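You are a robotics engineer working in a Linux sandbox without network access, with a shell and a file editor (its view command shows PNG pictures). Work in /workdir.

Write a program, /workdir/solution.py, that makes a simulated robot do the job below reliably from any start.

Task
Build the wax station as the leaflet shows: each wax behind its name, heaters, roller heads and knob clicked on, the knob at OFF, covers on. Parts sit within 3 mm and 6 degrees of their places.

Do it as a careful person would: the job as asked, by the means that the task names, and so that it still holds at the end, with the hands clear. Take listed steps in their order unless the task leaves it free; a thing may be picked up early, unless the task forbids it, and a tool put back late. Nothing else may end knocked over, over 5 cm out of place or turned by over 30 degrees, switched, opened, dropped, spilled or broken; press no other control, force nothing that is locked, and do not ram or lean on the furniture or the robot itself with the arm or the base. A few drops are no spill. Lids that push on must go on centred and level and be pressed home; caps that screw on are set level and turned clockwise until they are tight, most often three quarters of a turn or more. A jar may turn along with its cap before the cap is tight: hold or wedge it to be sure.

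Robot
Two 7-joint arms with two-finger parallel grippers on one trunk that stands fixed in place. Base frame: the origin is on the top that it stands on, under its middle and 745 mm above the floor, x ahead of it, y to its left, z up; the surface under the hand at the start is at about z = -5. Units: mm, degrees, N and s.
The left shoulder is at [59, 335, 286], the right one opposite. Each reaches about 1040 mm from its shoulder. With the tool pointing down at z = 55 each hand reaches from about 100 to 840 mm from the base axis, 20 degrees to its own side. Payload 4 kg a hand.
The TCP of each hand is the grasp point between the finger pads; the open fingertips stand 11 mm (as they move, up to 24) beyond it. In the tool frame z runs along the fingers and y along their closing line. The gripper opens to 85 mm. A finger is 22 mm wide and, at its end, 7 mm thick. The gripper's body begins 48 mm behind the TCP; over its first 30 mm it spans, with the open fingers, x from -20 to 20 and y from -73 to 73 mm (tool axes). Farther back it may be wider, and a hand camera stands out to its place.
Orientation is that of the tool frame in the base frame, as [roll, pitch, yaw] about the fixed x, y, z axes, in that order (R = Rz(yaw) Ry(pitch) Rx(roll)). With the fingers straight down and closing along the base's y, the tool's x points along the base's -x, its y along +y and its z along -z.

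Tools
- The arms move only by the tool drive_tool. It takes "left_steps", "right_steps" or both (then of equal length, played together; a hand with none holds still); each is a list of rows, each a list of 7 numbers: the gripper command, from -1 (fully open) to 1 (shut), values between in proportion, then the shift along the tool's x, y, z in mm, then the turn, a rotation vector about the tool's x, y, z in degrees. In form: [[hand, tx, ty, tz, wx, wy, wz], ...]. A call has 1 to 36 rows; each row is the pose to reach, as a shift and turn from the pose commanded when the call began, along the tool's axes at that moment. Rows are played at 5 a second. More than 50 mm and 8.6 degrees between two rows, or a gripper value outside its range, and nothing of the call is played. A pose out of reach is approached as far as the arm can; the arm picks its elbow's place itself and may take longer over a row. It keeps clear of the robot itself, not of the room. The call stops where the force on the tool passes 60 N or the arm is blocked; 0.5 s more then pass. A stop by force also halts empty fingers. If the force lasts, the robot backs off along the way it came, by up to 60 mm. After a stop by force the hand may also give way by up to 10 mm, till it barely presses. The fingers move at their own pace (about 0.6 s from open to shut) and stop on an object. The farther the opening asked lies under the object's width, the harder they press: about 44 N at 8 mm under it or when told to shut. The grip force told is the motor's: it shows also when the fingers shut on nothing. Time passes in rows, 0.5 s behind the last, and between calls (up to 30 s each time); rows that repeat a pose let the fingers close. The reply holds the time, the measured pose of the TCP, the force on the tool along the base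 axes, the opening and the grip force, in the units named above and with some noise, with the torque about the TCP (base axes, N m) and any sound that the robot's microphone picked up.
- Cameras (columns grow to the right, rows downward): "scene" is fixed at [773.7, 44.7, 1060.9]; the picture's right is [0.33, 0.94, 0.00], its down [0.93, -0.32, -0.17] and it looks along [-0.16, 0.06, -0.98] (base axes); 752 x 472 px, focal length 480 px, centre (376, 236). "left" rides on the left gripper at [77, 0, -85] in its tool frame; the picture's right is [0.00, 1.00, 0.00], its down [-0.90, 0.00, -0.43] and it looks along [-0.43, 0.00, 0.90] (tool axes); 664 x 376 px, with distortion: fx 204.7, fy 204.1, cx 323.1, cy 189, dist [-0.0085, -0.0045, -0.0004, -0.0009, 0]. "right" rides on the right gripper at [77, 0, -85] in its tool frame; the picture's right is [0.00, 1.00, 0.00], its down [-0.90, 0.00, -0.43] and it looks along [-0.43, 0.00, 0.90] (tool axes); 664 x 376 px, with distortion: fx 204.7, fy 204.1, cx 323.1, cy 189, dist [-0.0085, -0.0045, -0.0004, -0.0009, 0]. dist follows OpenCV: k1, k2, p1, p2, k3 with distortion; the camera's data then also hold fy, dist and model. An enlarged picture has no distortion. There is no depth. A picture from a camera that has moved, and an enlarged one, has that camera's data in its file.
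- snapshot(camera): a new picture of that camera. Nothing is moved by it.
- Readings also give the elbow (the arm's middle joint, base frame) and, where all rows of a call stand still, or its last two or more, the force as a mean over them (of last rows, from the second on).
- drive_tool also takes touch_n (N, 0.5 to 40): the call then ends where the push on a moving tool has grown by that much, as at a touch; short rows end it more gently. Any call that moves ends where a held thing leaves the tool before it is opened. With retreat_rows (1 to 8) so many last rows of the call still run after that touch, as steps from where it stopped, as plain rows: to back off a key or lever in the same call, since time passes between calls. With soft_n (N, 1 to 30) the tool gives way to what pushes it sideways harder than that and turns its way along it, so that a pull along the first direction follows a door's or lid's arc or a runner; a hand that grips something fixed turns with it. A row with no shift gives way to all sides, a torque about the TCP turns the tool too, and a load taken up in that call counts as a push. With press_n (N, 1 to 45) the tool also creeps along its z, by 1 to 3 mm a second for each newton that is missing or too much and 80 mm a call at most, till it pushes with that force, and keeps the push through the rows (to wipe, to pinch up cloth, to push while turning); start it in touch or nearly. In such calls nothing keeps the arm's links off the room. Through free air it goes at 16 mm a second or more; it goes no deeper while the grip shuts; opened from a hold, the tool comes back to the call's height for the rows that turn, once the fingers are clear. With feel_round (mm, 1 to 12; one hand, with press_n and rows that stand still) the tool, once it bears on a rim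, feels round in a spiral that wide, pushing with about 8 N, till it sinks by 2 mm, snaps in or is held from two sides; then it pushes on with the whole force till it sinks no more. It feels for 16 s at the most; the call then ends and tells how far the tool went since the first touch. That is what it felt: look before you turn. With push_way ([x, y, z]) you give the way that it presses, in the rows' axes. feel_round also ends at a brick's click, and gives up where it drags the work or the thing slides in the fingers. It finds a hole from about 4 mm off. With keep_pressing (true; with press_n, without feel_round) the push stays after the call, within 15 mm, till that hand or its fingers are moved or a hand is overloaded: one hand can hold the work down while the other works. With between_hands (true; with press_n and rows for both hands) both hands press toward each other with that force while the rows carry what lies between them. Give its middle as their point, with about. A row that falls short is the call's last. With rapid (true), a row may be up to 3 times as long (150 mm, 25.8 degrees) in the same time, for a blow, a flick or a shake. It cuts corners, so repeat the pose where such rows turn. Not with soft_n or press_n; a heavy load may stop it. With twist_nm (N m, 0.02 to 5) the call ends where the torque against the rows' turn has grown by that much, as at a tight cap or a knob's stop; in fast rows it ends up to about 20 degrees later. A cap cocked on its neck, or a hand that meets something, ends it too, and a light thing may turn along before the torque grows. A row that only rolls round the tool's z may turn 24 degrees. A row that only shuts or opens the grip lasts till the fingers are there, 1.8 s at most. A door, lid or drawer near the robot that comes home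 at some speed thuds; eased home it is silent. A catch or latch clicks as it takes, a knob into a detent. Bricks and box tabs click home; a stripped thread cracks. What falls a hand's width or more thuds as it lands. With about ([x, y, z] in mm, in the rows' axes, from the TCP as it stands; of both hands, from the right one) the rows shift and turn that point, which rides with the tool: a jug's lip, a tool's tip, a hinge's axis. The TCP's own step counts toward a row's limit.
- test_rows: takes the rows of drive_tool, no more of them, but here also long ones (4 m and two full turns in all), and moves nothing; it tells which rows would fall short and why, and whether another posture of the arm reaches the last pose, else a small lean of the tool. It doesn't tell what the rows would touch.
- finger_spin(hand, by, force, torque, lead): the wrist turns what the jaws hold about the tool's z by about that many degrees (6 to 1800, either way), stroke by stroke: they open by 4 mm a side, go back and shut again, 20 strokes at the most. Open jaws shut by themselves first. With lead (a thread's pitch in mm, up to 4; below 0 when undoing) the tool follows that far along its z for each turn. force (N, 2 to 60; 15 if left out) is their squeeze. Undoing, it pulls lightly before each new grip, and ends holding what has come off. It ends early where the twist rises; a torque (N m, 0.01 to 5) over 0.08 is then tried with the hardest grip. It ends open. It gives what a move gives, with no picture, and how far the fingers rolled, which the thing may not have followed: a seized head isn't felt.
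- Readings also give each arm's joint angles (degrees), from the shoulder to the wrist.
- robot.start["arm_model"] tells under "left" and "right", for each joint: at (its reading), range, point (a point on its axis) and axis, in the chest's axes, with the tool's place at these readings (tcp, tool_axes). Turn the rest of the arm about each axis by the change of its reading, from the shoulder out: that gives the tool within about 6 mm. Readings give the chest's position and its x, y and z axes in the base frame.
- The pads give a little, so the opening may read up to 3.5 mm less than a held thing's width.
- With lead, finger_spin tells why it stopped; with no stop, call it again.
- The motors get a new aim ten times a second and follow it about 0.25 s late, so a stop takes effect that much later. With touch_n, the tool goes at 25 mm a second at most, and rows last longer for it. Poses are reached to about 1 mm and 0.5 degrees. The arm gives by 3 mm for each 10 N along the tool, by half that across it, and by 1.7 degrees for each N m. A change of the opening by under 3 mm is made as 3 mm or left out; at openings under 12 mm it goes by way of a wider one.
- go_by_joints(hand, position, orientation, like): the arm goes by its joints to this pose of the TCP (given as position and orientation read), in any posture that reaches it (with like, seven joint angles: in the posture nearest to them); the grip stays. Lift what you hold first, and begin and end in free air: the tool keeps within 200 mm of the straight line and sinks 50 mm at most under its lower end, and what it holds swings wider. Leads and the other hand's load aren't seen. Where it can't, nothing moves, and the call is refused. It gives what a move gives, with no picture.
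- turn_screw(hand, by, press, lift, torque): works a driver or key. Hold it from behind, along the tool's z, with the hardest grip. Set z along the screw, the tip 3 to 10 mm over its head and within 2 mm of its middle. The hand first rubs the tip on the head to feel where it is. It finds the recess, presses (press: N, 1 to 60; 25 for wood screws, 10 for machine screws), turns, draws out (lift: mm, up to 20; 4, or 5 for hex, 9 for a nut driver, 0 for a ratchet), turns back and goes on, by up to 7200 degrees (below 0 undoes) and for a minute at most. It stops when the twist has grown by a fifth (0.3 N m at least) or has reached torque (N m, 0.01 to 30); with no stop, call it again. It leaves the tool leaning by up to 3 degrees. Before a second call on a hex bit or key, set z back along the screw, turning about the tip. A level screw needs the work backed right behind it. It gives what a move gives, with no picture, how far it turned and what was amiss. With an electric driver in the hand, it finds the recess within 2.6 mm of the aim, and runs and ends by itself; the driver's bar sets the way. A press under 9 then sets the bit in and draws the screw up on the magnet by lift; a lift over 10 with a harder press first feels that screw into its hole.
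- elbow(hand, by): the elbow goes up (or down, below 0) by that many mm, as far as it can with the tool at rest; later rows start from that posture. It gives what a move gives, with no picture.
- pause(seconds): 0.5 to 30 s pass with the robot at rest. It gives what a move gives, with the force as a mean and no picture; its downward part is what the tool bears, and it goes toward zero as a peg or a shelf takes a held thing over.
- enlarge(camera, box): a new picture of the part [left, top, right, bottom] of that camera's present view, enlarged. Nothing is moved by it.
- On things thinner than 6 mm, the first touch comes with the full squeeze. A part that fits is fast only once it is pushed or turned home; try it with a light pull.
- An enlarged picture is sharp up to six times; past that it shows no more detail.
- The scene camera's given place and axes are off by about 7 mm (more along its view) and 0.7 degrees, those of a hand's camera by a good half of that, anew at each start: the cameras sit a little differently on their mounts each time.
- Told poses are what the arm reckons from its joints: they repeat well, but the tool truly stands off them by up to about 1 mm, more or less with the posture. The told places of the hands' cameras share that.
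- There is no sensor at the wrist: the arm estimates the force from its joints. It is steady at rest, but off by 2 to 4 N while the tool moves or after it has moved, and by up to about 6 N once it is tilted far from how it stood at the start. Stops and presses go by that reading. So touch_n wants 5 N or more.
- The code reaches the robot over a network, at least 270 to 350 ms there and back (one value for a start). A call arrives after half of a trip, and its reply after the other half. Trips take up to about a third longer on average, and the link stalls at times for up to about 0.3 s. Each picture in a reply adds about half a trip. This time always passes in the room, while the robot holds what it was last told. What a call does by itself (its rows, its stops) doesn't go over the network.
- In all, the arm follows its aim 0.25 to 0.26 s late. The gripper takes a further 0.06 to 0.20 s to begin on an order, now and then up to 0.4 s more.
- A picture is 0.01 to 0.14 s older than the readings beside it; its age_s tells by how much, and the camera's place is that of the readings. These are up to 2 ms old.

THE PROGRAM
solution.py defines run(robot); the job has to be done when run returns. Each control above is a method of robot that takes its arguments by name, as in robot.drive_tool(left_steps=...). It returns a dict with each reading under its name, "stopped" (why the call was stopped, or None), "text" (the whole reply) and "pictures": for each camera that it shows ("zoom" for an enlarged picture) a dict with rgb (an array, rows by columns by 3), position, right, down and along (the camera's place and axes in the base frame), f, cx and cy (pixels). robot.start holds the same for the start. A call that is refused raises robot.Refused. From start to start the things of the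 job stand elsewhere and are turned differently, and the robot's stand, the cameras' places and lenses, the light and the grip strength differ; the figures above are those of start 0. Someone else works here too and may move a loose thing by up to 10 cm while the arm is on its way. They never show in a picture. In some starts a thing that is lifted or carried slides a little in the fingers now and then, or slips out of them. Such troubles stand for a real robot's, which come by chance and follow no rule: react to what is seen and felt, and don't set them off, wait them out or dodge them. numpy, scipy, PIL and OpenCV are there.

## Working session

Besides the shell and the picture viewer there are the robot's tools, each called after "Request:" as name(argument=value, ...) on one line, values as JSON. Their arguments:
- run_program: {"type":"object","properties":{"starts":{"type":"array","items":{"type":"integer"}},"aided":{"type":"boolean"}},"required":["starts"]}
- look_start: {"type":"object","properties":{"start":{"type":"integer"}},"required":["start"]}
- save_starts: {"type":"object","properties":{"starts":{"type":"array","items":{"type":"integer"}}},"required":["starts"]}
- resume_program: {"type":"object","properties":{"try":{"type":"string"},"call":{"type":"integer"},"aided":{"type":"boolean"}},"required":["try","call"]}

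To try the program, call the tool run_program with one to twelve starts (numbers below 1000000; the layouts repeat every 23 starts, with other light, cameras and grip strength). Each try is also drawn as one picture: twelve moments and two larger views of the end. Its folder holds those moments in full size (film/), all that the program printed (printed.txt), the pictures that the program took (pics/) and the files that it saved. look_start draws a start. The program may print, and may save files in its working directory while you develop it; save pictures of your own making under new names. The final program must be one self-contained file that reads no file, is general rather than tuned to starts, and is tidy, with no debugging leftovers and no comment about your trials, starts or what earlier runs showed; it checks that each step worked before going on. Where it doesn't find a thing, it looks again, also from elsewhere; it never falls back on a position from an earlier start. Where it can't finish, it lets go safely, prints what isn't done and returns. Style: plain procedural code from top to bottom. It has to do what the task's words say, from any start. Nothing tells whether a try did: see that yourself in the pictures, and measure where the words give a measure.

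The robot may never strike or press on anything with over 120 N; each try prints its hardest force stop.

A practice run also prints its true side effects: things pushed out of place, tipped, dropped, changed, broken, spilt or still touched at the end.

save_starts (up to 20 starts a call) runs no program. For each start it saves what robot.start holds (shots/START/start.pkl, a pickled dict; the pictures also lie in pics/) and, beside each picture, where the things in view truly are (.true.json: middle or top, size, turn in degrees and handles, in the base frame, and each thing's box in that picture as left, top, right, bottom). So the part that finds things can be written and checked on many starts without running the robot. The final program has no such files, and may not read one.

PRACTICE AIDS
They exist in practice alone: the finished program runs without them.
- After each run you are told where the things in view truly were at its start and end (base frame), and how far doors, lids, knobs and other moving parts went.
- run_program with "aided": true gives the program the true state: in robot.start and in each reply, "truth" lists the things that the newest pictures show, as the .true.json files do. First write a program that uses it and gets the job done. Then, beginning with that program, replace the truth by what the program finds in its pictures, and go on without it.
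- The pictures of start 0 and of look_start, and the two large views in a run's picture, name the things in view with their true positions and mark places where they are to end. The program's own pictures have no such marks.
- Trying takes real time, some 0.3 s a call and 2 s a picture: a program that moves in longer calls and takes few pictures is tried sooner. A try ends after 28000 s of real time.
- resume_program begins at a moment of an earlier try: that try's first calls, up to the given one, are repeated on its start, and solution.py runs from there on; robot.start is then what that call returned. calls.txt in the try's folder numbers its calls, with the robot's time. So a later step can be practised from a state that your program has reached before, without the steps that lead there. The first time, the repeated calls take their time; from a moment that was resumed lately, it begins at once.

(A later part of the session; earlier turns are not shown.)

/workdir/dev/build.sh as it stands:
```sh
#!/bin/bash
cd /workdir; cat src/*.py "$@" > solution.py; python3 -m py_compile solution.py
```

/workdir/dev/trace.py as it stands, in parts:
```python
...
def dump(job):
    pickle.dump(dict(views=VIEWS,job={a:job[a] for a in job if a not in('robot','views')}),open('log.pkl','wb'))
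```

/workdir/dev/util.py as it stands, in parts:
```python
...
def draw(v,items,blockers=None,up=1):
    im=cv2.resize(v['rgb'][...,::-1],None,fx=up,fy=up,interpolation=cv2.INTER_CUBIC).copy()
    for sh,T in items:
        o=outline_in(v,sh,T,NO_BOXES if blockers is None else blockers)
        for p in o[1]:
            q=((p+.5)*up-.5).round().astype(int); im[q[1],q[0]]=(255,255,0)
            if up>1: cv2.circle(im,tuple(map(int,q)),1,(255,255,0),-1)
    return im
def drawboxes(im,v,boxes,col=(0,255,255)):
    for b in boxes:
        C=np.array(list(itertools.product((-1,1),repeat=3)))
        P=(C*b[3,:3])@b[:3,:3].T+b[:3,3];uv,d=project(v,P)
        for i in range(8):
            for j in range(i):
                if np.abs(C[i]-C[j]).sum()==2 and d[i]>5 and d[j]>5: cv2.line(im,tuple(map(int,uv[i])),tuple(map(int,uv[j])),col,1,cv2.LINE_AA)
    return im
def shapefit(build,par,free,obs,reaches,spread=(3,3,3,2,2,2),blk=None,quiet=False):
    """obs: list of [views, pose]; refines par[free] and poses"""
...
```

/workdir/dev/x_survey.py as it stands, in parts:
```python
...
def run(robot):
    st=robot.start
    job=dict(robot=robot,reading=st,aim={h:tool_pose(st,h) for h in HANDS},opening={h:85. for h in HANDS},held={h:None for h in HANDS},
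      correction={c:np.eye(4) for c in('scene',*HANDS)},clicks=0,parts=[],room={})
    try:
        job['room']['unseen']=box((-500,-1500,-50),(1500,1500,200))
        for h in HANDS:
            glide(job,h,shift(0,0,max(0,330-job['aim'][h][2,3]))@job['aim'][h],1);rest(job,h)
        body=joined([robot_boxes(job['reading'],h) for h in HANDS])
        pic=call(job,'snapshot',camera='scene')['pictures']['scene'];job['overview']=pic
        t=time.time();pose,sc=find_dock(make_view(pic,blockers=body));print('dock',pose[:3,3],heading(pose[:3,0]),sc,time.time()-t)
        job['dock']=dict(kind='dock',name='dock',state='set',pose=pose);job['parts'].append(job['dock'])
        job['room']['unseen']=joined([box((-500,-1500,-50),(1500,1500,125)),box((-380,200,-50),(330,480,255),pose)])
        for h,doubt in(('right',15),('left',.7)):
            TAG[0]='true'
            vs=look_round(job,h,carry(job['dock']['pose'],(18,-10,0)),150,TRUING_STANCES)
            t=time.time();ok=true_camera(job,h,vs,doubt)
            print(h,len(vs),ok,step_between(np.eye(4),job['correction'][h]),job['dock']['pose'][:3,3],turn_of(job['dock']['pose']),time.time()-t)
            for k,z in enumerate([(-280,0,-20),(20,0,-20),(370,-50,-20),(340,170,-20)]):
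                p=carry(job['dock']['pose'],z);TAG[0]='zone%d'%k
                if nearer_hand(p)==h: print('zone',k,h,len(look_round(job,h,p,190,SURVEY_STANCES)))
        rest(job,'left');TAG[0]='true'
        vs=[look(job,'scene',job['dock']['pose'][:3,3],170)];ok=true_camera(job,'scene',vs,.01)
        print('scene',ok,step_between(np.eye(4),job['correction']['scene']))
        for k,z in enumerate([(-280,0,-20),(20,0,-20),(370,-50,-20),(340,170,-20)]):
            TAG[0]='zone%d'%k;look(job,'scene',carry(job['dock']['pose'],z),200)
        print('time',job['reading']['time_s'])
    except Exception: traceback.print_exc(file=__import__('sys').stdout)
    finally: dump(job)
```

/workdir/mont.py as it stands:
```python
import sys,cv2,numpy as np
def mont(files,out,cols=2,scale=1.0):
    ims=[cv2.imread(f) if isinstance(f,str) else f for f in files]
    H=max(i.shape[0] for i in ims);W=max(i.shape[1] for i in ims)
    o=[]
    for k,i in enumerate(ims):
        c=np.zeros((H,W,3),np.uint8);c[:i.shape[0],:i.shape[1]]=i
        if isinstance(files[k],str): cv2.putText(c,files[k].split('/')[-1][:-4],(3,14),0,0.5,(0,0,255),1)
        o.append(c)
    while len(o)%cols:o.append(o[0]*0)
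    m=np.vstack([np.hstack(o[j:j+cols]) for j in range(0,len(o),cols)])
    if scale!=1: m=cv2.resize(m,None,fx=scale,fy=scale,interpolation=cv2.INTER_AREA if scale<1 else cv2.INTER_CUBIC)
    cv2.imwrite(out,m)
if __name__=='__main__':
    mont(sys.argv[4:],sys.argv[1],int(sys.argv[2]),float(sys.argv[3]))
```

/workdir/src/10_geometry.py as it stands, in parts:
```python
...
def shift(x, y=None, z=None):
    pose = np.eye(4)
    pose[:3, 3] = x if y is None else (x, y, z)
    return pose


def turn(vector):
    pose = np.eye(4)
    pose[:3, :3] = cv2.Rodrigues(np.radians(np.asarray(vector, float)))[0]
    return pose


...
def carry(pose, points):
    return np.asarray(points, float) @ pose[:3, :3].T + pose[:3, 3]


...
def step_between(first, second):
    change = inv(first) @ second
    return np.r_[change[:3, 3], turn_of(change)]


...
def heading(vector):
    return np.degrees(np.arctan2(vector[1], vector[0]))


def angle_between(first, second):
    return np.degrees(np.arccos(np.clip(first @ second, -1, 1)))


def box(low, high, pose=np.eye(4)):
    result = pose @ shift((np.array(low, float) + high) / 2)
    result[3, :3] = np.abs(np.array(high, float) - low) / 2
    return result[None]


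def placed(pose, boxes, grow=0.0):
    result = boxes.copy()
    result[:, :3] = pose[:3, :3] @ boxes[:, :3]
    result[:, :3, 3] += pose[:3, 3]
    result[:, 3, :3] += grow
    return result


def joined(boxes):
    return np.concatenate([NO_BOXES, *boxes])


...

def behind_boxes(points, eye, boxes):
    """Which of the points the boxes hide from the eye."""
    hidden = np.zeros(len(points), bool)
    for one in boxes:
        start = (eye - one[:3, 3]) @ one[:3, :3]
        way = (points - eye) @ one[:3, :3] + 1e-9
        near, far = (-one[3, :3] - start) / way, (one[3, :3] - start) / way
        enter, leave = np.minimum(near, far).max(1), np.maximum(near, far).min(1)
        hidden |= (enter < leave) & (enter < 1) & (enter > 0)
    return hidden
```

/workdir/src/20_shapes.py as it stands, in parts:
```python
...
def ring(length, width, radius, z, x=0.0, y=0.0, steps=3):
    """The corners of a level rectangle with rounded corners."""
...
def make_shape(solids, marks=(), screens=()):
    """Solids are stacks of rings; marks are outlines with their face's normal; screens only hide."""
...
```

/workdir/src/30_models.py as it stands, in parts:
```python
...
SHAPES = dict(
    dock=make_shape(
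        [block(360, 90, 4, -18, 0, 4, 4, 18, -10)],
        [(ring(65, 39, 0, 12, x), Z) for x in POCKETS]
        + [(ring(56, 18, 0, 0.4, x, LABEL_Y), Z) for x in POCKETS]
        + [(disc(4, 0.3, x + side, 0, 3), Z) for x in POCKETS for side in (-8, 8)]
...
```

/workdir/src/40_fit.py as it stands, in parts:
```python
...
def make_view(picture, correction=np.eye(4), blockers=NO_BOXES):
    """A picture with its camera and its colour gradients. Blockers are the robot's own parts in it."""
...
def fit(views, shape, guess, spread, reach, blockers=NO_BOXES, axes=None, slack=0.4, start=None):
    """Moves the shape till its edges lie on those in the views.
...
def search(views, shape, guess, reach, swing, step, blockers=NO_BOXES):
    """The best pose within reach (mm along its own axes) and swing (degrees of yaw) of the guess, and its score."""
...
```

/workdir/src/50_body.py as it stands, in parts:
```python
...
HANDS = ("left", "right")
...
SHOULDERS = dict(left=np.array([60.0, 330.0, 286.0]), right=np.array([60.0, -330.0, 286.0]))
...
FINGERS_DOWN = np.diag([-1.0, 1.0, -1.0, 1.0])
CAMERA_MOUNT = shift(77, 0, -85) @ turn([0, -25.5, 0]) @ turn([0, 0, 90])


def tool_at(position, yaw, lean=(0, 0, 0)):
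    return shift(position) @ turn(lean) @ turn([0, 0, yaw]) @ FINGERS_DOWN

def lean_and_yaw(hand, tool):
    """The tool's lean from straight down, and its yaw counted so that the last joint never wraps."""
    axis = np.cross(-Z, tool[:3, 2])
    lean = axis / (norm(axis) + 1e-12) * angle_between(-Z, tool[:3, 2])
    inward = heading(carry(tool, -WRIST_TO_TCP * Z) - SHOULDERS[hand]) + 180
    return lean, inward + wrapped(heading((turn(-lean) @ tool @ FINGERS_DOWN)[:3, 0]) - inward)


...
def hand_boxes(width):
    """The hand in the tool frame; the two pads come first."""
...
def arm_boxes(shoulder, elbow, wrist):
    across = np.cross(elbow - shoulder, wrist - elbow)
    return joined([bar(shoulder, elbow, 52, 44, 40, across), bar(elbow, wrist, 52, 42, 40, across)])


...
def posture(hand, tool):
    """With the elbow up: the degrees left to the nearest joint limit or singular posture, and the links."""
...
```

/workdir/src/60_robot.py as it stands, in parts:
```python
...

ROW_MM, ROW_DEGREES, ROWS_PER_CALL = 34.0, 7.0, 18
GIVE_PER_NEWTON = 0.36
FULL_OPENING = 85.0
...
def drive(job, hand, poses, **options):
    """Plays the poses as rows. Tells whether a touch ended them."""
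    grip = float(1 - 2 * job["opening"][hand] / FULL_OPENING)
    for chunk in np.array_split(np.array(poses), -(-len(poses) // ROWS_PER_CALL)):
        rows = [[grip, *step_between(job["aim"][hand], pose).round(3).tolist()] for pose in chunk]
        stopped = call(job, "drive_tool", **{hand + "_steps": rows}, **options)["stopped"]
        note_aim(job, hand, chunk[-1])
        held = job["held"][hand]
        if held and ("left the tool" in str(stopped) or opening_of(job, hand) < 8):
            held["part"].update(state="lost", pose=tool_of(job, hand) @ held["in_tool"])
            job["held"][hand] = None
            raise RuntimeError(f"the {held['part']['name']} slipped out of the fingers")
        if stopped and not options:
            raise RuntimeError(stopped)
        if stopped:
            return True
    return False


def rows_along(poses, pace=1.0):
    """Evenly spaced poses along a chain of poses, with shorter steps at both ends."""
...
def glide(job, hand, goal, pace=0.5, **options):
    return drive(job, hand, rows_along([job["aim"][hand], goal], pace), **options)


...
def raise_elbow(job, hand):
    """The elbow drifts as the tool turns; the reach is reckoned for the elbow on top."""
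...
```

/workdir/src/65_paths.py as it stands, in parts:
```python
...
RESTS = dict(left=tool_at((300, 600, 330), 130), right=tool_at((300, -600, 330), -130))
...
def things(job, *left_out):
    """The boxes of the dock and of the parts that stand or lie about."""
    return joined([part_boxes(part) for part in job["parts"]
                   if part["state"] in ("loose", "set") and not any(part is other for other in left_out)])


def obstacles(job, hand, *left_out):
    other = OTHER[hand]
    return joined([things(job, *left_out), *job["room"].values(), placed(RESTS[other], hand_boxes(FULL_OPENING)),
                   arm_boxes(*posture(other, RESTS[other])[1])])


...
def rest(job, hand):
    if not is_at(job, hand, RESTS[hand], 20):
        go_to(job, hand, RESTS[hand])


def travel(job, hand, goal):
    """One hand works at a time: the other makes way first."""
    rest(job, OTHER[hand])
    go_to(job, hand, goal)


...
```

```bash
cd /workdir; rm -f pics/a.png; cat >> dev/util.py <<'EOF'
def loadrun(run):
    L=pickle.load(open(sorted(glob.glob(f'/workdir/runs/{run}/log.pkl'))[-1],'rb'));return L
def mkview(k,correction=None):
    t=k['told'];v=make_view(dict(rgb=cv2.imdecode(k['png'],1),position=t[:3,3],right=t[:3,0],down=t[:3,1],along=t[:3,2],f=k['f'],cx=k['centre'][0]+.5,cy=k['centre'][1]+.5),blockers=k['blockers'])
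    v.update({a:k[a] for a in k if a not in('png',)})
    if correction: v['pose']=t@correction[k['camera']]
    return v
EOF
python3 -c "
exec(open('dev/util.py').read())
ims=[]
for i in (3,9,15,21):
    st=pickle.load(open(f'shots/{i}/start.pkl','rb'));v=make_view(st['pictures']['scene']);im=draw(v,[])
    drawboxes(im,v,joined([box((-25,-45,0),(65,45,90)),box((-10,-25,0),(40,25,900))]+[box((-50,-50,-290),(50,50,50),shift(SHOULDERS[h])) for h in HANDS]));ims.append(im)
print(st['arm_model']['left']['axis'][6],st['arm_model']['right']['axis'][6],st['arm_model']['left']['range'])
mont(ims,'pics/a.png',2,1)
"
```

```text
[-0.0012, -0.0004, -1.0] [-0.0002, 0.0004, 1.0] [[-175.0, 175.0], [-126.0, 126.0], [-175.0, 175.0], [2.0, 145.0], [-175.0, 175.0], [-117.0, 117.0], [-175.0, 175.0]]
```

View /workdir/pics/a.png

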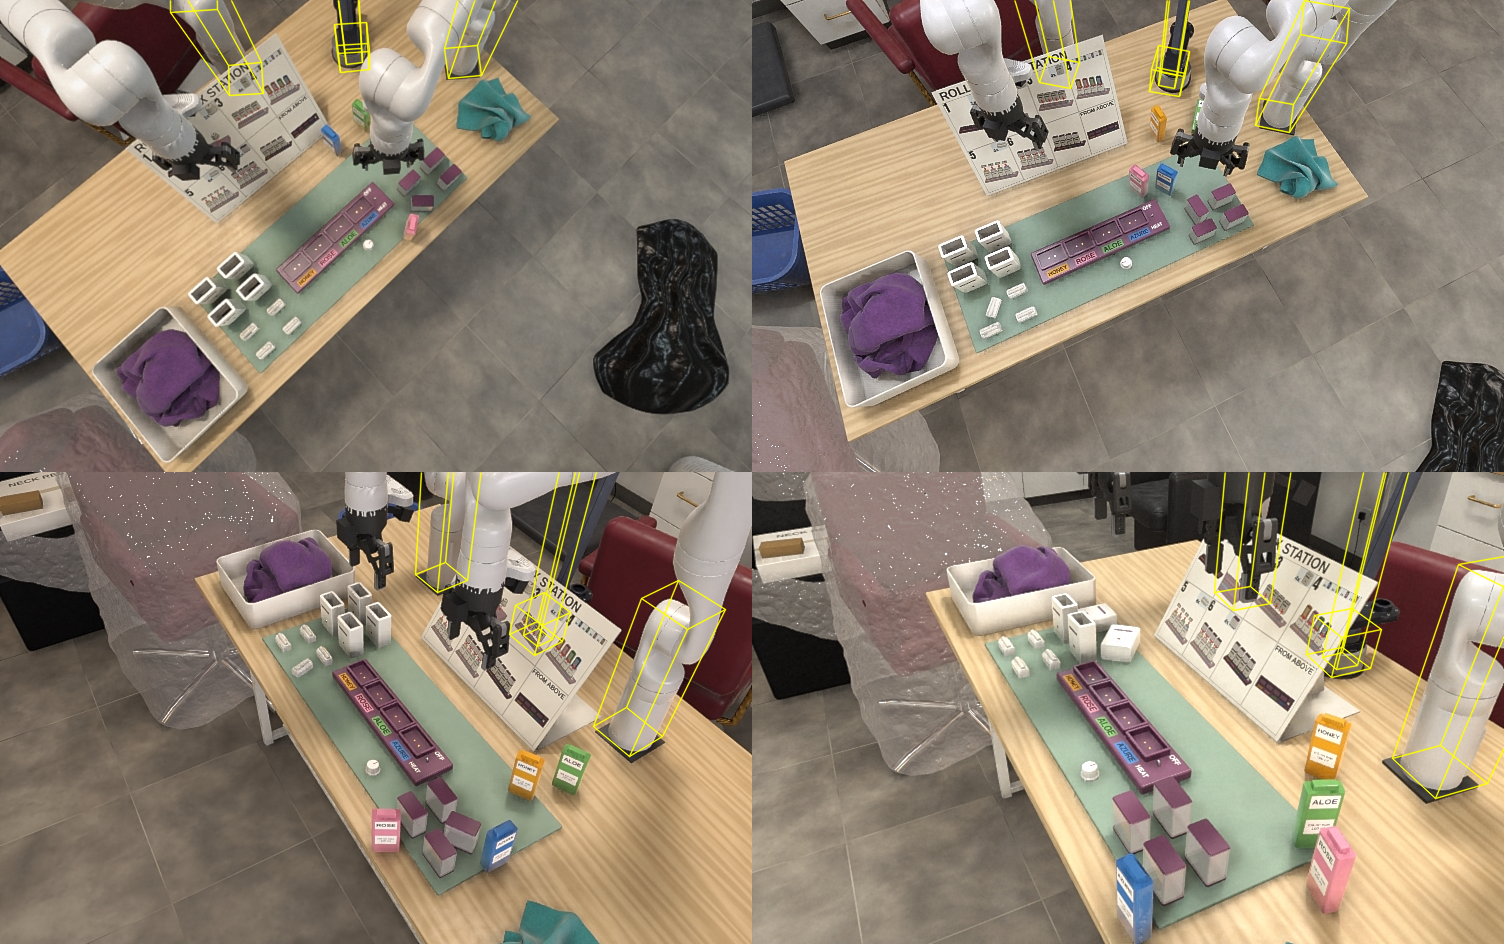

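```bash
cd /workdir; python3 - <<'EOF'
p='src/50_body.py';s=open(p).read()
s=s.replace('''turn([0, 0, 90])

''','''turn([0, 0, 90])
TRUNK = joined([box((-50, -50, 0), (50, 50, 1100))]
               + [box((-58, -58, -300), (58, 58, 60), shift(shoulder)) for shoulder in SHOULDERS.values()])

''',1)
open(p,'w').write(s)
p='src/65_paths.py';s=open(p).read()
s=s.replace('''    return joined([things(job, *left_out), *job["room"].values(), placed(RESTS[other], hand_boxes(FULL_OPENING)),
                   arm_boxes(*posture(other, RESTS[other])[1])])''','''    return joined([things(job, *left_out), *job["room"].values(), TRUNK,
                   placed(RESTS[other], hand_boxes(FULL_OPENING)), arm_boxes(*posture(other, RESTS[other])[1])])''')
s=s.replace('''def travel(job''','''def clear_the_view(job):
    """Lifts both hands, turns their last joints away from their limits, and sends them to rest."""
    for hand in HANDS:
        model, tool = job["robot"].start["arm_model"][hand], job["aim"][hand]
        raised = shift(0, 0, max(0, RESTS[hand][2, 3] - tool[2, 3])) @ tool
        unwind = -0.5 * model["at"][6] * np.array(model["axis"][6]) @ tool[:3, :3]
        drive(job, hand, rows_along([tool, raised, raised @ turn(unwind)]))
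        raise_elbow(job, hand)
        rest(job, hand)


def travel(job''')
open(p,'w').write(s)
p='src/60_robot.py';s=open(p).read()
s=s.replace("ROW_MM, ROW_DEGREES, ROWS_PER_CALL = 34.0, 7.0, 18","ROW_MM, ROW_DEGREES = 34.0, 7.0\nROWS_PER_CALL, DEGREES_PER_CALL = 36, 135")
s=s.replace('''    for chunk in np.array_split(np.array(poses), -(-len(poses) // ROWS_PER_CALL)):''','''    swing = sum(norm(step_between(a, b)[3:]) for a, b in zip(poses, poses[1:]))
    for chunk in np.array_split(np.array(poses), np.ceil(max(len(poses) / ROWS_PER_CALL, swing / DEGREES_PER_CALL))):''')
open(p,'w').write(s)
p='dev/x_survey.py';s=open(p).read()
s=s.replace('''        for h in HANDS:
            glide(job,h,shift(0,0,max(0,330-job['aim'][h][2,3]))@job['aim'][h],1);rest(job,h)
''','''        clear_the_view(job)
''').replace("finally: dump(job)","finally: dump(job);print(' '*3000)")
open(p,'w').write(s)
EOF
dev/build.sh dev/trace.py dev/x_survey.py
```

```text
(no output)
```

Request:
run_program(starts=[19,6,17,22], aided=true)

```text
start 19: the program ran to its end; ended at 104 s after 57 calls; force stops 0; side effects: none; picture: runs/009_start19/film.png
truly, at the start (base frame, mm): honey wax cartridge middle [330.0, 309.0, 48.0], turned 69.0 degrees; roller cover middle [627.0, 187.0, 30.0], turned 86.0 degrees; rose wax cartridge middle [477.0, 247.0, 56.0], turned -34.0 degrees; roller cover middle [642.0, 288.0, 30.0], turned 35.0 degrees; aloe wax cartridge middle [293.0, 211.0, 48.0], turned -159.0 degrees; roller cover middle [562.0, 192.0, 30.0], turned 86.0 degrees; azure wax cartridge middle [337.0, 136.0, 48.0], turned 81.0 degrees; roller cover middle [569.0, 284.0, 30.0], turned 86.0 degrees; cartridge heater middle [469.0, -297.0, 18.0], turned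 -4.0 degrees; roller head middle [591.0, -301.0, 11.0], turned 86.0 degrees; cartridge heater middle [450.0, -383.0, 42.0], turned 86.0 degrees; roller head middle [576.0, -376.0, 11.0], turned 43.0 degrees; cartridge heater middle [382.0, -286.0, 42.0], turned 86.0 degrees; roller head middle [527.0, -297.0, 11.0], turned 86.0 degrees; cartridge heater middle [375.0, -378.0, 42.0], turned 86.0 degrees; roller head middle [520.0, -388.0, 11.0], turned 86.0 degrees
truly, at the end (base frame, mm): honey wax cartridge middle [330.0, 309.0, 48.0], turned 69.0 degrees; roller cover middle [627.0, 187.0, 30.0], turned 86.0 degrees; rose wax cartridge middle [477.0, 247.0, 56.0], turned -34.0 degrees; roller cover middle [642.0, 288.0, 30.0], turned 35.0 degrees; aloe wax cartridge middle [293.0, 211.0, 48.0], turned -159.0 degrees; roller cover middle [562.0, 192.0, 30.0], turned 86.0 degrees; azure wax cartridge middle [337.0, 136.0, 48.0], turned 81.0 degrees; roller cover middle [569.0, 284.0, 30.0], turned 86.0 degrees; cartridge heater middle [469.0, -297.0, 18.0], turned -4.0 degrees; roller head middle [591.0, -301.0, 11.0], turned 86.0 degrees; cartridge heater middle [450.0, -383.0, 42.0], turned 86.0 degrees; roller head middle [576.0, -376.0, 11.0], turned 43.0 degrees; cartridge heater middle [382.0, -286.0, 42.0], turned 86.0 degrees; roller head middle [527.0, -297.0, 11.0], turned 86.0 degrees; cartridge heater middle [375.0, -378.0, 42.0], turned 86.0 degrees; roller head middle [520.0, -388.0, 11.0], turned 86.0 degrees

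start 6: the program ran to its end; ended at 119 s after 59 calls; force stops 0; side effects: none; picture: runs/009_start6/film.png
truly, at the start (base frame, mm): honey wax cartridge middle [306.0, 64.0, 64.0], turned 1.0 degrees; roller cover middle [485.0, 143.0, 38.0], turned 129.0 degrees; rose wax cartridge middle [323.0, -94.0, 56.0], turned 59.0 degrees; roller cover middle [427.0, 214.0, 38.0], turned 129.0 degrees; aloe wax cartridge middle [213.0, 109.0, 64.0], turned -26.0 degrees; roller cover middle [434.0, 102.0, 38.0], turned 129.0 degrees; azure wax cartridge middle [360.0, 278.0, 56.0], turned 27.0 degrees; roller cover middle [362.0, 169.0, 38.0], turned -91.0 degrees; cartridge heater middle [687.0, -324.0, 50.0], turned 129.0 degrees; roller head middle [792.0, -239.0, 19.0], turned 129.0 degrees; cartridge heater middle [744.0, -395.0, 50.0], turned 129.0 degrees; roller head middle [850.0, -311.0, 19.0], turned 129.0 degrees; cartridge heater middle [628.0, -371.0, 50.0], turned 129.0 degrees; roller head middle [741.0, -280.0, 19.0], turned 129.0 degrees; cartridge heater middle [684.0, -467.0, 26.0], turned 133.0 degrees; roller head middle [799.0, -352.0, 19.0], turned 129.0 degrees
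truly, at the end (base frame, mm): honey wax cartridge middle [306.0, 64.0, 64.0], turned 1.0 degrees; roller cover middle [485.0, 143.0, 38.0], turned 129.0 degrees; rose wax cartridge middle [323.0, -94.0, 56.0], turned 59.0 degrees; roller cover middle [427.0, 214.0, 38.0], turned 129.0 degrees; aloe wax cartridge middle [213.0, 109.0, 64.0], turned -26.0 degrees; roller cover middle [434.0, 102.0, 38.0], turned 129.0 degrees; azure wax cartridge middle [360.0, 278.0, 56.0], turned 27.0 degrees; roller cover middle [362.0, 169.0, 38.0], turned -91.0 degrees; cartridge heater middle [687.0, -324.0, 50.0], turned 129.0 degrees; roller head middle [792.0, -239.0, 19.0], turned 129.0 degrees; cartridge heater middle [744.0, -395.0, 50.0], turned 129.0 degrees; roller head middle [850.0, -311.0, 19.0], turned 129.0 degrees; cartridge heater middle [628.0, -371.0, 50.0], turned 129.0 degrees; roller head middle [741.0, -280.0, 19.0], turned 129.0 degrees; cartridge heater middle [684.0, -467.0, 26.0], turned 133.0 degrees; roller head middle [799.0, -352.0, 19.0], turned 129.0 degrees

start 17: the program ran to its end; ended at 109 s after 57 calls; force stops 0; side effects: none; picture: runs/009_start17/film.png
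truly, at the start (base frame, mm): honey wax cartridge middle [273.0, 302.0, 18.0], turned -109.0 degrees; roller cover middle [584.0, 275.0, 31.0], turned 91.0 degrees; rose wax cartridge middle [484.0, 472.0, 48.0], turned 9.0 degrees; roller cover middle [592.0, 379.0, 31.0], turned -172.0 degrees; aloe wax cartridge middle [188.0, 337.0, 4.0], turned -109.0 degrees; roller cover middle [519.0, 273.0, 31.0], turned 91.0 degrees; azure wax cartridge middle [304.0, 207.0, 48.0], turned 102.0 degrees; roller cover middle [517.0, 365.0, 31.0], turned 91.0 degrees; cartridge heater middle [460.0, -218.0, 42.0], turned 91.0 degrees; roller head middle [595.0, -215.0, 11.0], turned 91.0 degrees; cartridge heater middle [462.0, -310.0, 42.0], turned 91.0 degrees; roller head middle [607.0, -293.0, 11.0], turned 138.0 degrees; cartridge heater middle [385.0, -220.0, 42.0], turned 91.0 degrees; roller head middle [538.0, -210.0, 11.0], turned -87.0 degrees; cartridge heater middle [376.0, -319.0, 19.0], turned 8.0 degrees; roller head middle [532.0, -309.0, 11.0], turned 91.0 degrees
truly, at the end (base frame, mm): honey wax cartridge middle [273.0, 302.0, 18.0], turned -109.0 degrees; roller cover middle [584.0, 275.0, 31.0], turned 91.0 degrees; rose wax cartridge middle [484.0, 472.0, 48.0], turned 9.0 degrees; roller cover middle [592.0, 379.0, 31.0], turned -172.0 degrees; aloe wax cartridge middle [188.0, 337.0, 4.0], turned -109.0 degrees; roller cover middle [519.0, 273.0, 31.0], turned 91.0 degrees; azure wax cartridge middle [304.0, 207.0, 48.0], turned 102.0 degrees; roller cover middle [517.0, 365.0, 31.0], turned 91.0 degrees; cartridge heater middle [460.0, -218.0, 42.0], turned 91.0 degrees; roller head middle [595.0, -215.0, 11.0], turned 91.0 degrees; cartridge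 heater middle [462.0, -310.0, 42.0], turned 91.0 degrees; roller head middle [607.0, -293.0, 11.0], turned 138.0 degrees; cartridge heater middle [385.0, -220.0, 42.0], turned 91.0 degrees; roller head middle [538.0, -210.0, 11.0], turned -87.0 degrees; cartridge heater middle [376.0, -319.0, 19.0], turned 8.0 degrees; roller head middle [532.0, -309.0, 11.0], turned 91.0 degrees

start 22: the program ran to its end; ended at 107 s after 58 calls; force stops 0; side effects: none; picture: runs/009_start22/film.png
truly, at the start (base frame, mm): honey wax cartridge middle [418.0, 372.0, 58.0], turned -75.0 degrees; roller cover middle [586.0, 309.0, 33.0], turned 90.0 degrees; rose wax cartridge middle [607.0, 545.0, 19.0], turned 74.0 degrees; roller cover middle [586.0, 401.0, 33.0], turned 90.0 degrees; aloe wax cartridge middle [300.0, 438.0, 50.0], turned 122.0 degrees; roller cover middle [521.0, 309.0, 33.0], turned 90.0 degrees; azure wax cartridge middle [283.0, 265.0, 18.0], turned -72.0 degrees; roller cover middle [525.0, 418.0, 33.0], turned 99.0 degrees; cartridge heater middle [469.0, -187.0, 21.0], turned -15.0 degrees; roller head middle [589.0, -181.0, 13.0], turned 90.0 degrees; cartridge heater middle [455.0, -273.0, 44.0], turned 90.0 degrees; roller head middle [590.0, -273.0, 13.0], turned 90.0 degrees; cartridge heater middle [368.0, -167.0, 21.0], turned -103.0 degrees; roller head middle [524.0, -181.0, 13.0], turned 90.0 degrees; cartridge heater middle [380.0, -274.0, 44.0], turned 90.0 degrees; roller head middle [525.0, -273.0, 13.0], turned 90.0 degrees
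truly, at the end (base frame, mm): honey wax cartridge middle [418.0, 372.0, 58.0], turned -75.0 degrees; roller cover middle [586.0, 309.0, 33.0], turned 90.0 degrees; rose wax cartridge middle [607.0, 545.0, 19.0], turned 74.0 degrees; roller cover middle [586.0, 401.0, 33.0], turned 90.0 degrees; aloe wax cartridge middle [300.0, 438.0, 50.0], turned 122.0 degrees; roller cover middle [521.0, 309.0, 33.0], turned 90.0 degrees; azure wax cartridge middle [283.0, 265.0, 18.0], turned -72.0 degrees; roller cover middle [525.0, 418.0, 33.0], turned 99.0 degrees; cartridge heater middle [469.0, -187.0, 21.0], turned -15.0 degrees; roller head middle [589.0, -181.0, 13.0], turned 90.0 degrees; cartridge heater middle [455.0, -273.0, 44.0], turned 90.0 degrees; roller head middle [590.0, -273.0, 13.0], turned 90.0 degrees; cartridge heater middle [368.0, -167.0, 21.0], turned -103.0 degrees; roller head middle [524.0, -181.0, 13.0], turned 90.0 degrees; cartridge heater middle [380.0, -274.0, 44.0], turned 90.0 degrees; roller head middle [525.0, -273.0, 13.0], turned 90.0 degrees
```

```bash
cd /workdir; for d in runs/009*; do echo $d; grep -v '^ *$' $d/printed.txt | cut -c1-200; grep "reach\|stopped" $d/mycalls.txt | cut -c1-300; done
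```

```text
runs/009_start17
dock [487.97  17.51  23.  ] 90.0 0.8111121691344627 2.1400973796844482
right 5 True [-0.78 -2.95  1.45  0.37 -0.32  0.01] [485.54   8.66  18.95] [-0.34 -0.07 91.04] 1.1776812076568604
zone 0 right 3
left 5 True [ 1.53 -1.78  5.76  0.3  -0.41 -0.05] [485.79   8.24  18.99] [-0.43 -0.02 91.14] 1.2472236156463623
zone 1 left 3
zone 2 left 3
zone 3 left 3
scene True [  9.3  -17.44  13.64  -0.68  -0.8   -0.08]
time 106.3
runs/009_start19
dock [498.47 -57.12  23.  ] 87.0 0.7631449255948767 1.9964776039123535
right 5 True [ 1.41  1.3   4.45  0.14  0.08 -0.08] [503.2  -67.26  18.39] [-0.13 -0.07 85.88] 1.2097220420837402
zone 0 right 3
zone 1 right 3
left 5 True [-2.83 -3.76  4.64  0.29 -0.   -0.43] [503.1  -67.45  18.81] [-0.07  0.02 85.78] 1.2660269737243652
zone 2 left 3
zone 3 left 3
scene True [  4.19   1.47 -22.07  -0.43  -0.51   0.14]
time 101.1
runs/009_start22
dock [492.98  51.24  23.  ] 90.0 0.8046707773068745 1.1517672538757324
right 5 True [ 4.48 -2.96  3.82 -0.24  0.33  0.13] [482.67  47.18  20.76] [-0.06 -0.12 90.39] 1.2377915382385254
zone 0 right 3
left 5 True [ 1.93  1.87 -5.45 -0.17  0.07  0.22] [482.87  45.74  20.89] [-0.04 -0.03 90.31] 1.2209999561309814
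zone 1 left 3
zone 2 left 3
zone 3 left 3
scene True [  3.55 -14.66  -2.39  -0.44  -0.44   0.55]
time 103.8
runs/009_start6
dock [ 570.11 -128.03   23.  ] 129.0 0.7779602171750196 1.7202837467193604
right 5 True [ 1.06 -2.74  8.12 -0.46 -0.41  0.66] [ 567.36 -128.67   27.22] [ -0.1    0.07 128.75] 1.1812059879302979
zone 0 right 3
zone 1 right 3
zone 3 right 3
left 5 True [ 2.58 -0.99  1.37  0.23 -0.14  0.21] [ 566.91 -128.67   27.32] [ -0.04  -0.01 128.78] 1.2673957347869873
zone 2 left 3
scene True [-6.5  -3.22  0.54  0.15  0.17 -1.27]
time 116.3
```

```bash
cd /workdir; rm -f pics/a.png; python3 -c "
exec(open('dev/util.py').read())
L=loadrun('009_start17');J=L['job'];ims=[]
for k in L['views']:
    if k['tag']=='true':
        v=mkview(k,J['correction']);T,q=fit([v],SHAPES['dock'],J['dock']['pose'],(4,4,6,.7,.7,1),2,slack=.01)
        print(k['camera'],step_between(J['dock']['pose'],T),q);ims.append(draw(v,[(SHAPES['dock'],J['dock']['pose'])]))
mont([ims[k] for k in (0,2,3,5,9,10)],'pics/a.png',3,1)
"
```

```text
right [ 0.01  0.3   0.27 -0.13 -0.07 -0.12] 0.9875900936906264
right [-0.23  0.21  0.73  0.09 -0.04 -0.14] 0.9850971187385341
right [ 0.53 -0.06 -0.14 -0.21 -0.15 -0.1 ] 0.9262425776557648
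right [ 0.63 -0.03 -0.8   0.23 -0.05 -0.12] 0.9800737065630521
right [ 0.32  0.18 -0.21  0.37  0.18 -0.03] 0.8741364647149075
left [-0.02 -0.09 -0.08 -0.14  0.1  -0.05] 0.975088170193943
left [ 0.01 -0.27 -0.49 -0.17  0.07 -0.05] 0.970890714521739
left [ 0.06 -0.18  0.23 -0.28 -0.08  0.03] 0.9614337176058582
left [-0.45 -0.09  0.37  0.13  0.01  0.06] 0.978876487027312
left [-0.08  0.25  0.1   0.31 -0.02 -0.02] 0.9804231789041311
scene [-0.04  0.09 -0.32 -0.17  0.08  0.01] 0.9940230474999354
```

View /workdir/pics/a.png

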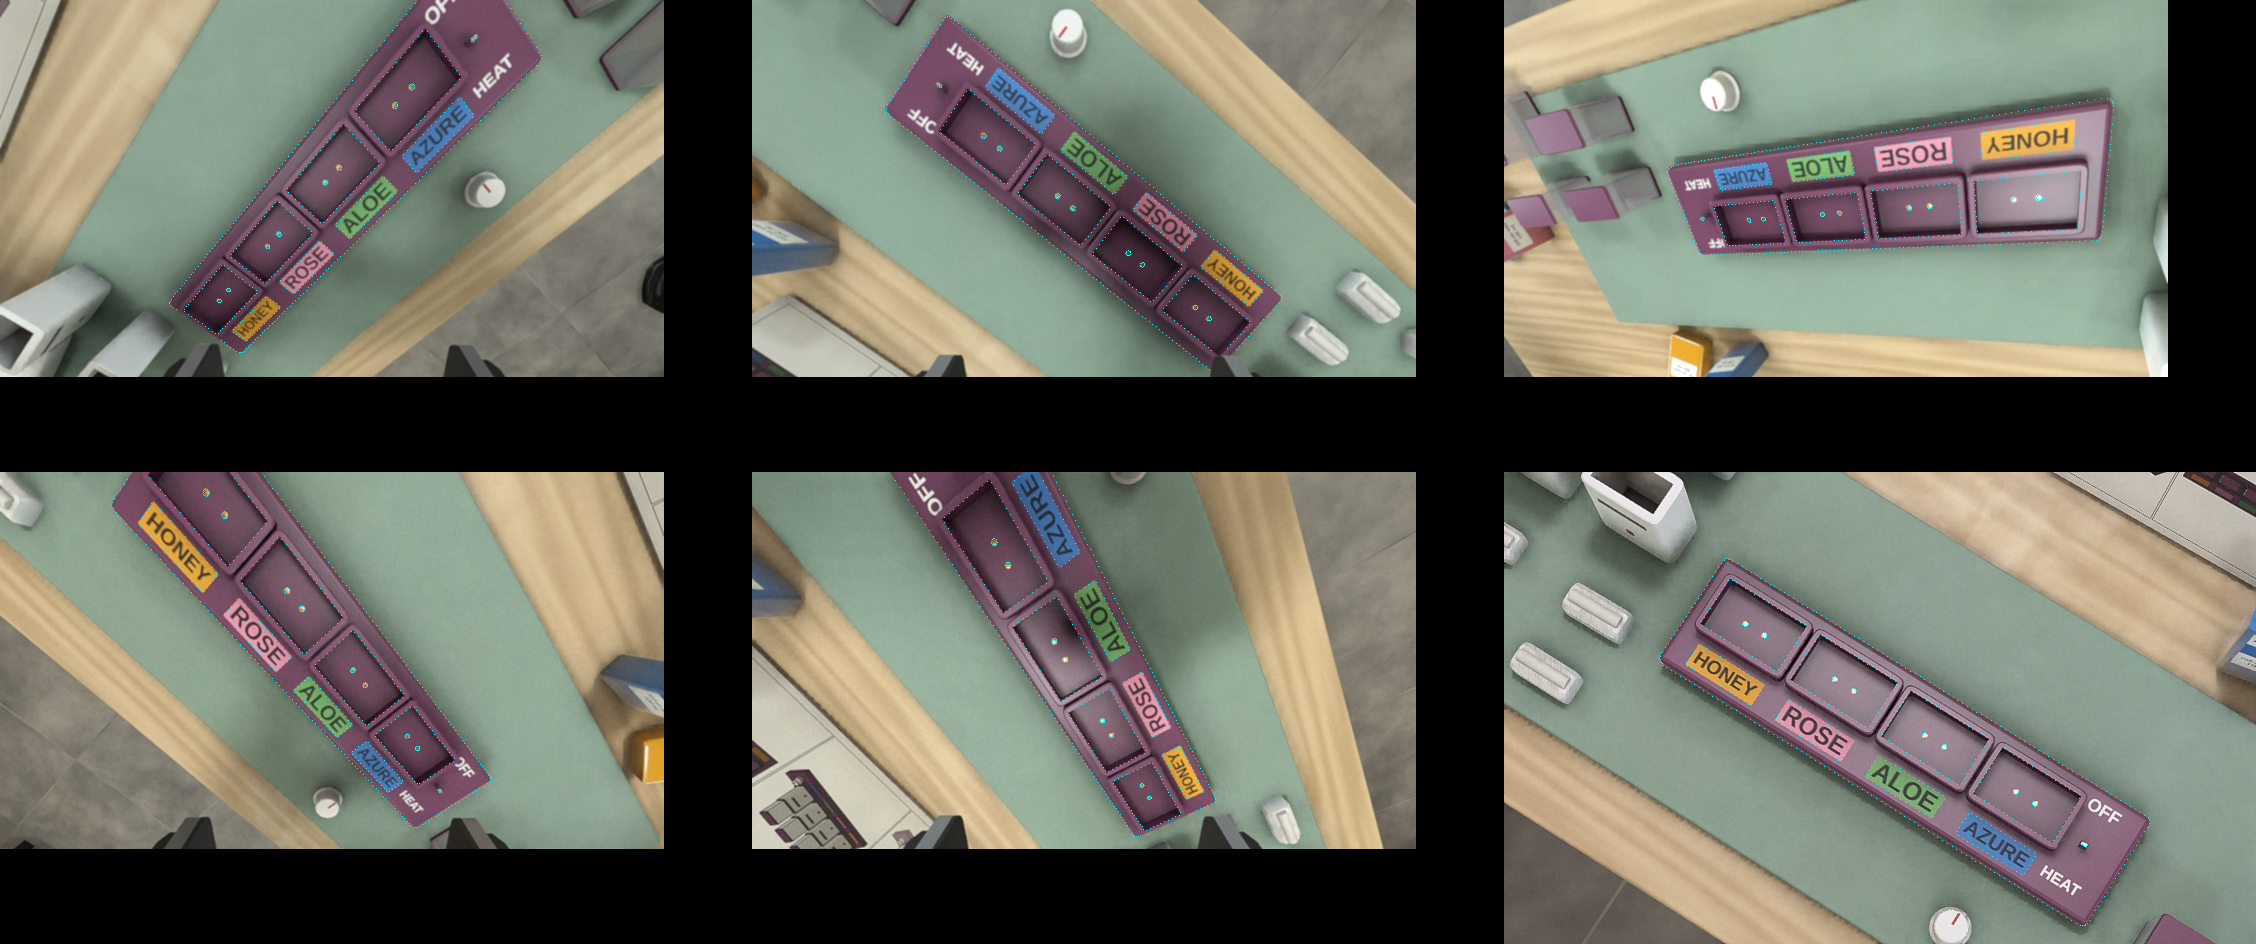

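```bash
cd /workdir; rm -f pics/a.png; python3 -c "
exec(open('dev/util.py').read())
ims=[]
for r,tags in (('009_start22',('zone0','zone2')),('009_start17',('zone3',))):
  L=loadrun(r);J=L['job']
  for t in tags:
    for k in L['views']:
        if k['tag']==t: ims.append(cv2.imdecode(k['png'],1)[...,::-1][:376,:664])
mont(ims,'pics/a.png',4,.75)
"
```

```text
(no output)
```

View /workdir/pics/a.png

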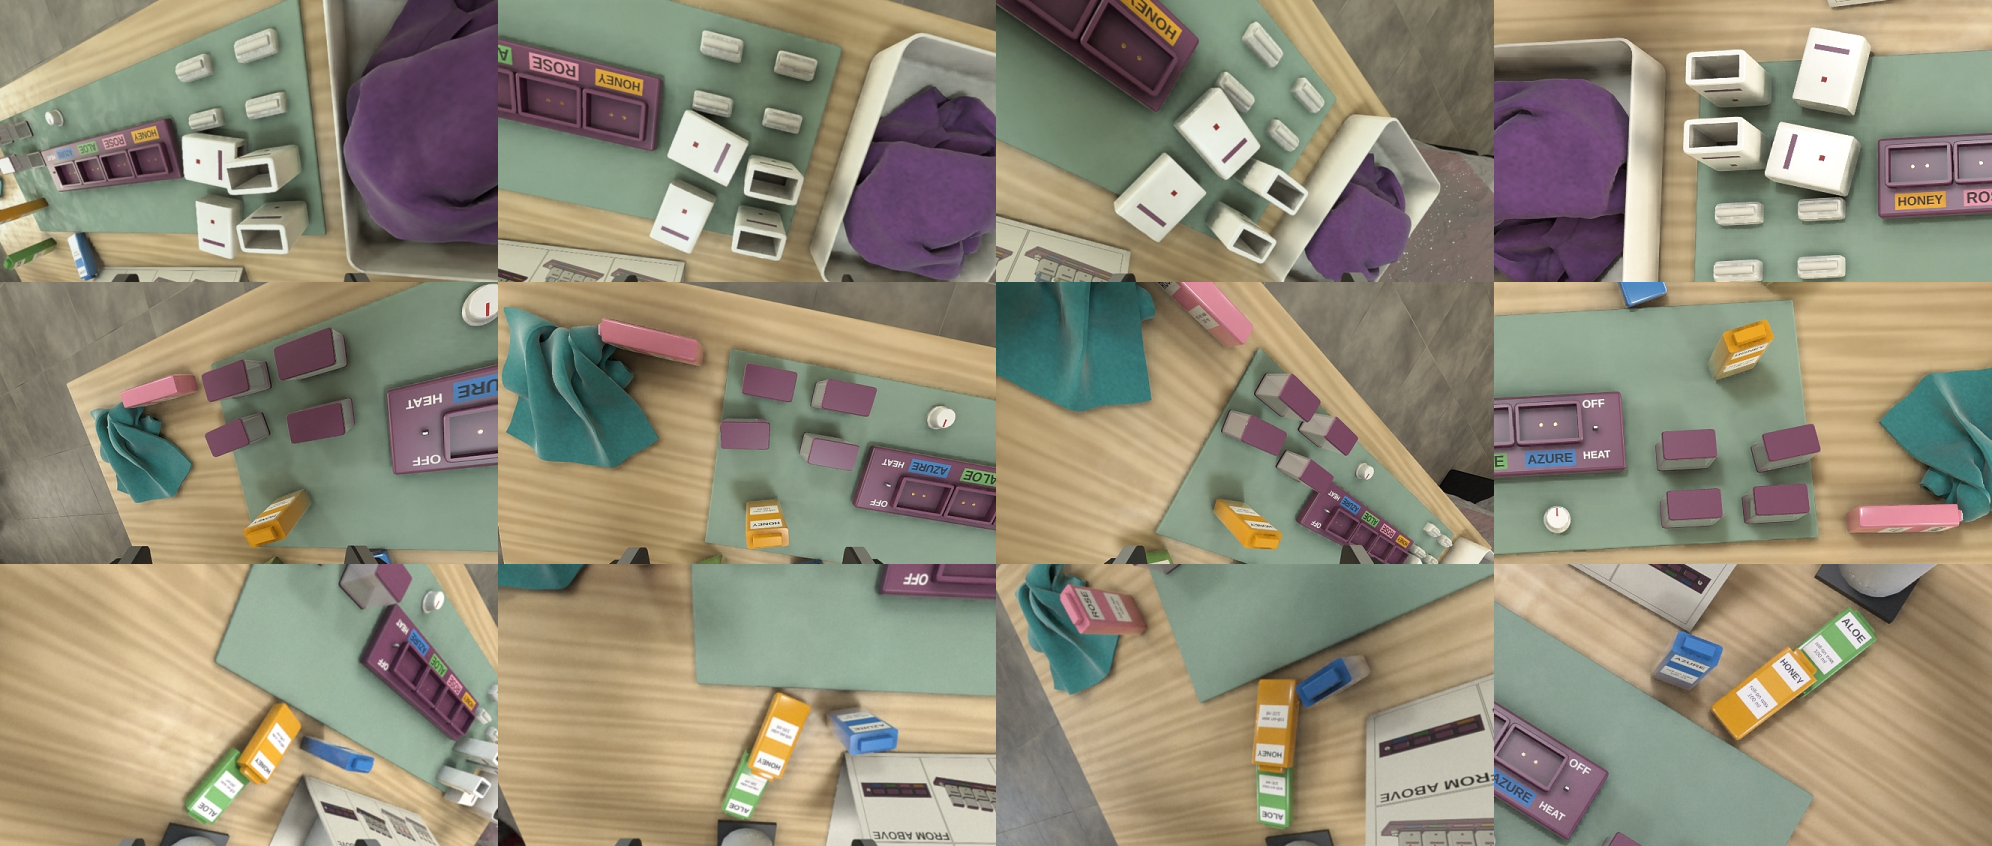

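```bash
cd /workdir; rm -f pics/a.png; python3 - <<'EOF'
p='src/10_geometry.py';s=open(p).read()
i=s.index('def behind_boxes')
s=s[:i]+'''def behind_boxes(points, eye, boxes):
    """Which of the points the boxes hide from the eye."""
    if len(points) == 0:
        return np.zeros(0, bool)
    middle = points.mean(0)
    sight = (middle - eye) / norm(middle - eye)
    aside = norm(np.cross(boxes[:, :3, 3] - eye, sight), axis=1) - norm(boxes[:, 3, :3], axis=1)
    boxes = boxes[aside < norm(points - middle, axis=1).max()]
    start, half = (eye - boxes[:, None, :3, 3]) @ boxes[:, :3, :3], boxes[:, None, 3, :3]
    way = (points - eye) @ boxes[:, :3, :3] + 1e-9
    near, far = (-half - start) / way, (half - start) / way
    enter, leave = np.minimum(near, far).max(2), np.maximum(near, far).min(2)
    return ((enter < leave) & (enter < 1) & (enter > 0)).any(0)


def corners(boxes):
    signs = np.array(list(itertools.product((-1, 1), repeat=3)))
    return ((signs * boxes[:, None, 3, :3]) @ boxes[:, :3, :3].transpose(0, 2, 1) + boxes[:, None, :3, 3]).reshape(-1, 3)


def level_under(points, boxes):
    """For each point, the height of the highest box under or over it."""
    start = (points * (1, 1, 0) - boxes[:, None, :3, 3]) @ boxes[:, :3, :3]
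    way, half = boxes[:, None, 2, :3] + 1e-9, boxes[:, None, 3, :3]
    near, far = (-half - start) / way, (half - start) / way
    enter, leave = np.minimum(near, far).max(2), np.maximum(near, far).min(2)
    return np.where(enter < leave, leave, -np.inf).max(0, initial=-np.inf)


def swing_onto(first, second):
    """The least turn, as a rotation vector, that takes one direction onto another."""
    axis = np.cross(first, second)
    return (axis / norm(axis) if norm(axis) > 1e-9 else X) * angle_between(first, second)


def levelled(pose):
    return shift(pose[:3, 3]) @ turn([0, 0, heading(pose[:3, 0])])


'''
open(p,'w').write(s)
p='src/50_body.py';s=open(p).read()
s=s.replace('''    axis = np.cross(-Z, tool[:3, 2])
    lean = axis / (norm(axis) + 1e-12) * angle_between(-Z, tool[:3, 2])
''','''    lean = swing_onto(-Z, tool[:3, 2])
''')
open(p,'w').write(s)
EOF
cat > dev/m_room2.py <<'EOF'
exec(open('dev/util.py').read())
def tray(p): return make_shape([[ring(p['L'],p['W'],p['r'],p['H']),ring(p['l'],p['w'],p['r'],0)]],[(ring(p['L']-8,p['W']-8,p['r']-4,p['H']),Z)])
def mat(p): return make_shape([[ring(p['L'],p['W'],0,0),ring(p['L'],p['W'],0,-8)]])
def leaf(p):
    return make_shape([[carry(turn([-p['a'],0,0]),ring(p['W'],1,0,z,0,.5)) for z in(0,p['H'])]])
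O={'tray':[],'mat':[],'leaf':[]};ims=[]
P=dict(tray=dict(L=240,W=320,r=22,H=100,l=215,w=295),mat=dict(L=780,W=280),leaf=dict(W=420,H=297,a=28))
for r in ('009_start22','009_start19','009_start6'):
    L=loadrun(r);J=L['job'];D=levelled(J['dock']['pose'])
    V=[mkview(k,J['correction']) for k in L['views'] if k['tag']!='true']
    ov=make_view(J['overview'],J['correction']['scene']);V.append(ov)
    for n,b,g,re,sw in(('tray',tray,(-550,0,-28),(40,40,0),5),('mat',mat,(18,0,-20),(20,20,0),1),('leaf',leaf,(-20,220,-28),(150,70,0),15)):
        t=time.time();T,s=search([ov]+V[:3],b(P[n]),D@shift(g),re,sw,6);print(r,n,step_between(D,T),s,time.time()-t);O[n].append([V,T,T,D])
for n,b in(('tray',tray),('mat',mat),('leaf',leaf)):
    shapefit(b,P[n],list(P[n]),O[n],[8,6,6,4,4,3,2,1.5,1],spread=(10,10,.01,.01,.01,2))
    for o in O[n]:print(step_between(o[3],o[1]))
for i in range(3):
    for k in(-1,1): ims.append(draw(O['mat'][i][0][k],[(b(P[n]),O[n][i][1]) for n,b in(('tray',tray),('mat',mat),('leaf',leaf))]))
mont(ims[0::2]+ims[1::2],'pics/a.png',3,.9)
EOF
python3 dev/m_room2.py
```

```text
009_start22 tray [-520.   12.  -28.    0.    0.    0.] 0.6824371156783962 0.3185007572174072
009_start22 mat [ 18.   0. -20.   0.   0.   0.] 0.8433938097456635 0.012748241424560547
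009_start22 leaf [-14.   220.   -28.     0.     0.     4.08] 0.9000592154433386 0.4149205684661865
009_start19 tray [-520.    0.  -28.    0.    0.    0.] 0.678164036958185 0.33927059173583984
009_start19 mat [ 18.   0. -20.   0.   0.   0.] 0.8513105284697129 0.013967752456665039
009_start19 leaf [-26.   238.   -28.     0.     0.    -2.72] 0.7805435128097837 0.3033871650695801
009_start6 tray [-526.    -6.   -28.     0.     0.     1.8] 0.7271659348377759 0.3274409770965576
009_start6 mat [ 18.  -0. -20.   0.   0.  -0.] 0.8445482419417905 0.012568235397338867
009_start6 leaf [-14. 244. -28.   0.   0.  -0.] 0.8003399660156661 0.2446906566619873
q [0.43 0.45 0.28]
{'L': (239.44, 0.24), 'W': (316.77, 0.13), 'r': (18.56, 0.26), 'H': (101.38, 0.17), 'l': (213.78, 0.31), 'w': (296.44, 0.21)}
[-520.25   11.05  -28.      0.      0.     -0.01]
[-521.58   -0.24  -28.     -0.     -0.      0.17]
[-527.88   -6.19  -28.      0.      0.      0.99]
q [0.75 0.74 0.71]
{'L': (777.31, 0.1), 'W': (278.16, 0.03)}
[ 18.71  -0.3  -20.    -0.     0.01   0.01]
[ 18.53   0.14 -20.     0.02   0.01   0.05]
[ 18.01  -0.5  -20.     0.     0.    -0.03]
q [0.85 0.64 0.7 ]
{'W': (420.56, 0.16), 'H': (299.74, 0.2), 'a': (29.29, 0.09)}
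[-12.48 221.1  -28.     0.     0.     4.42]
[-25.82 230.51 -28.    -0.    -0.    -2.05]
[-14.   236.87 -28.     0.    -0.     0.37]
```

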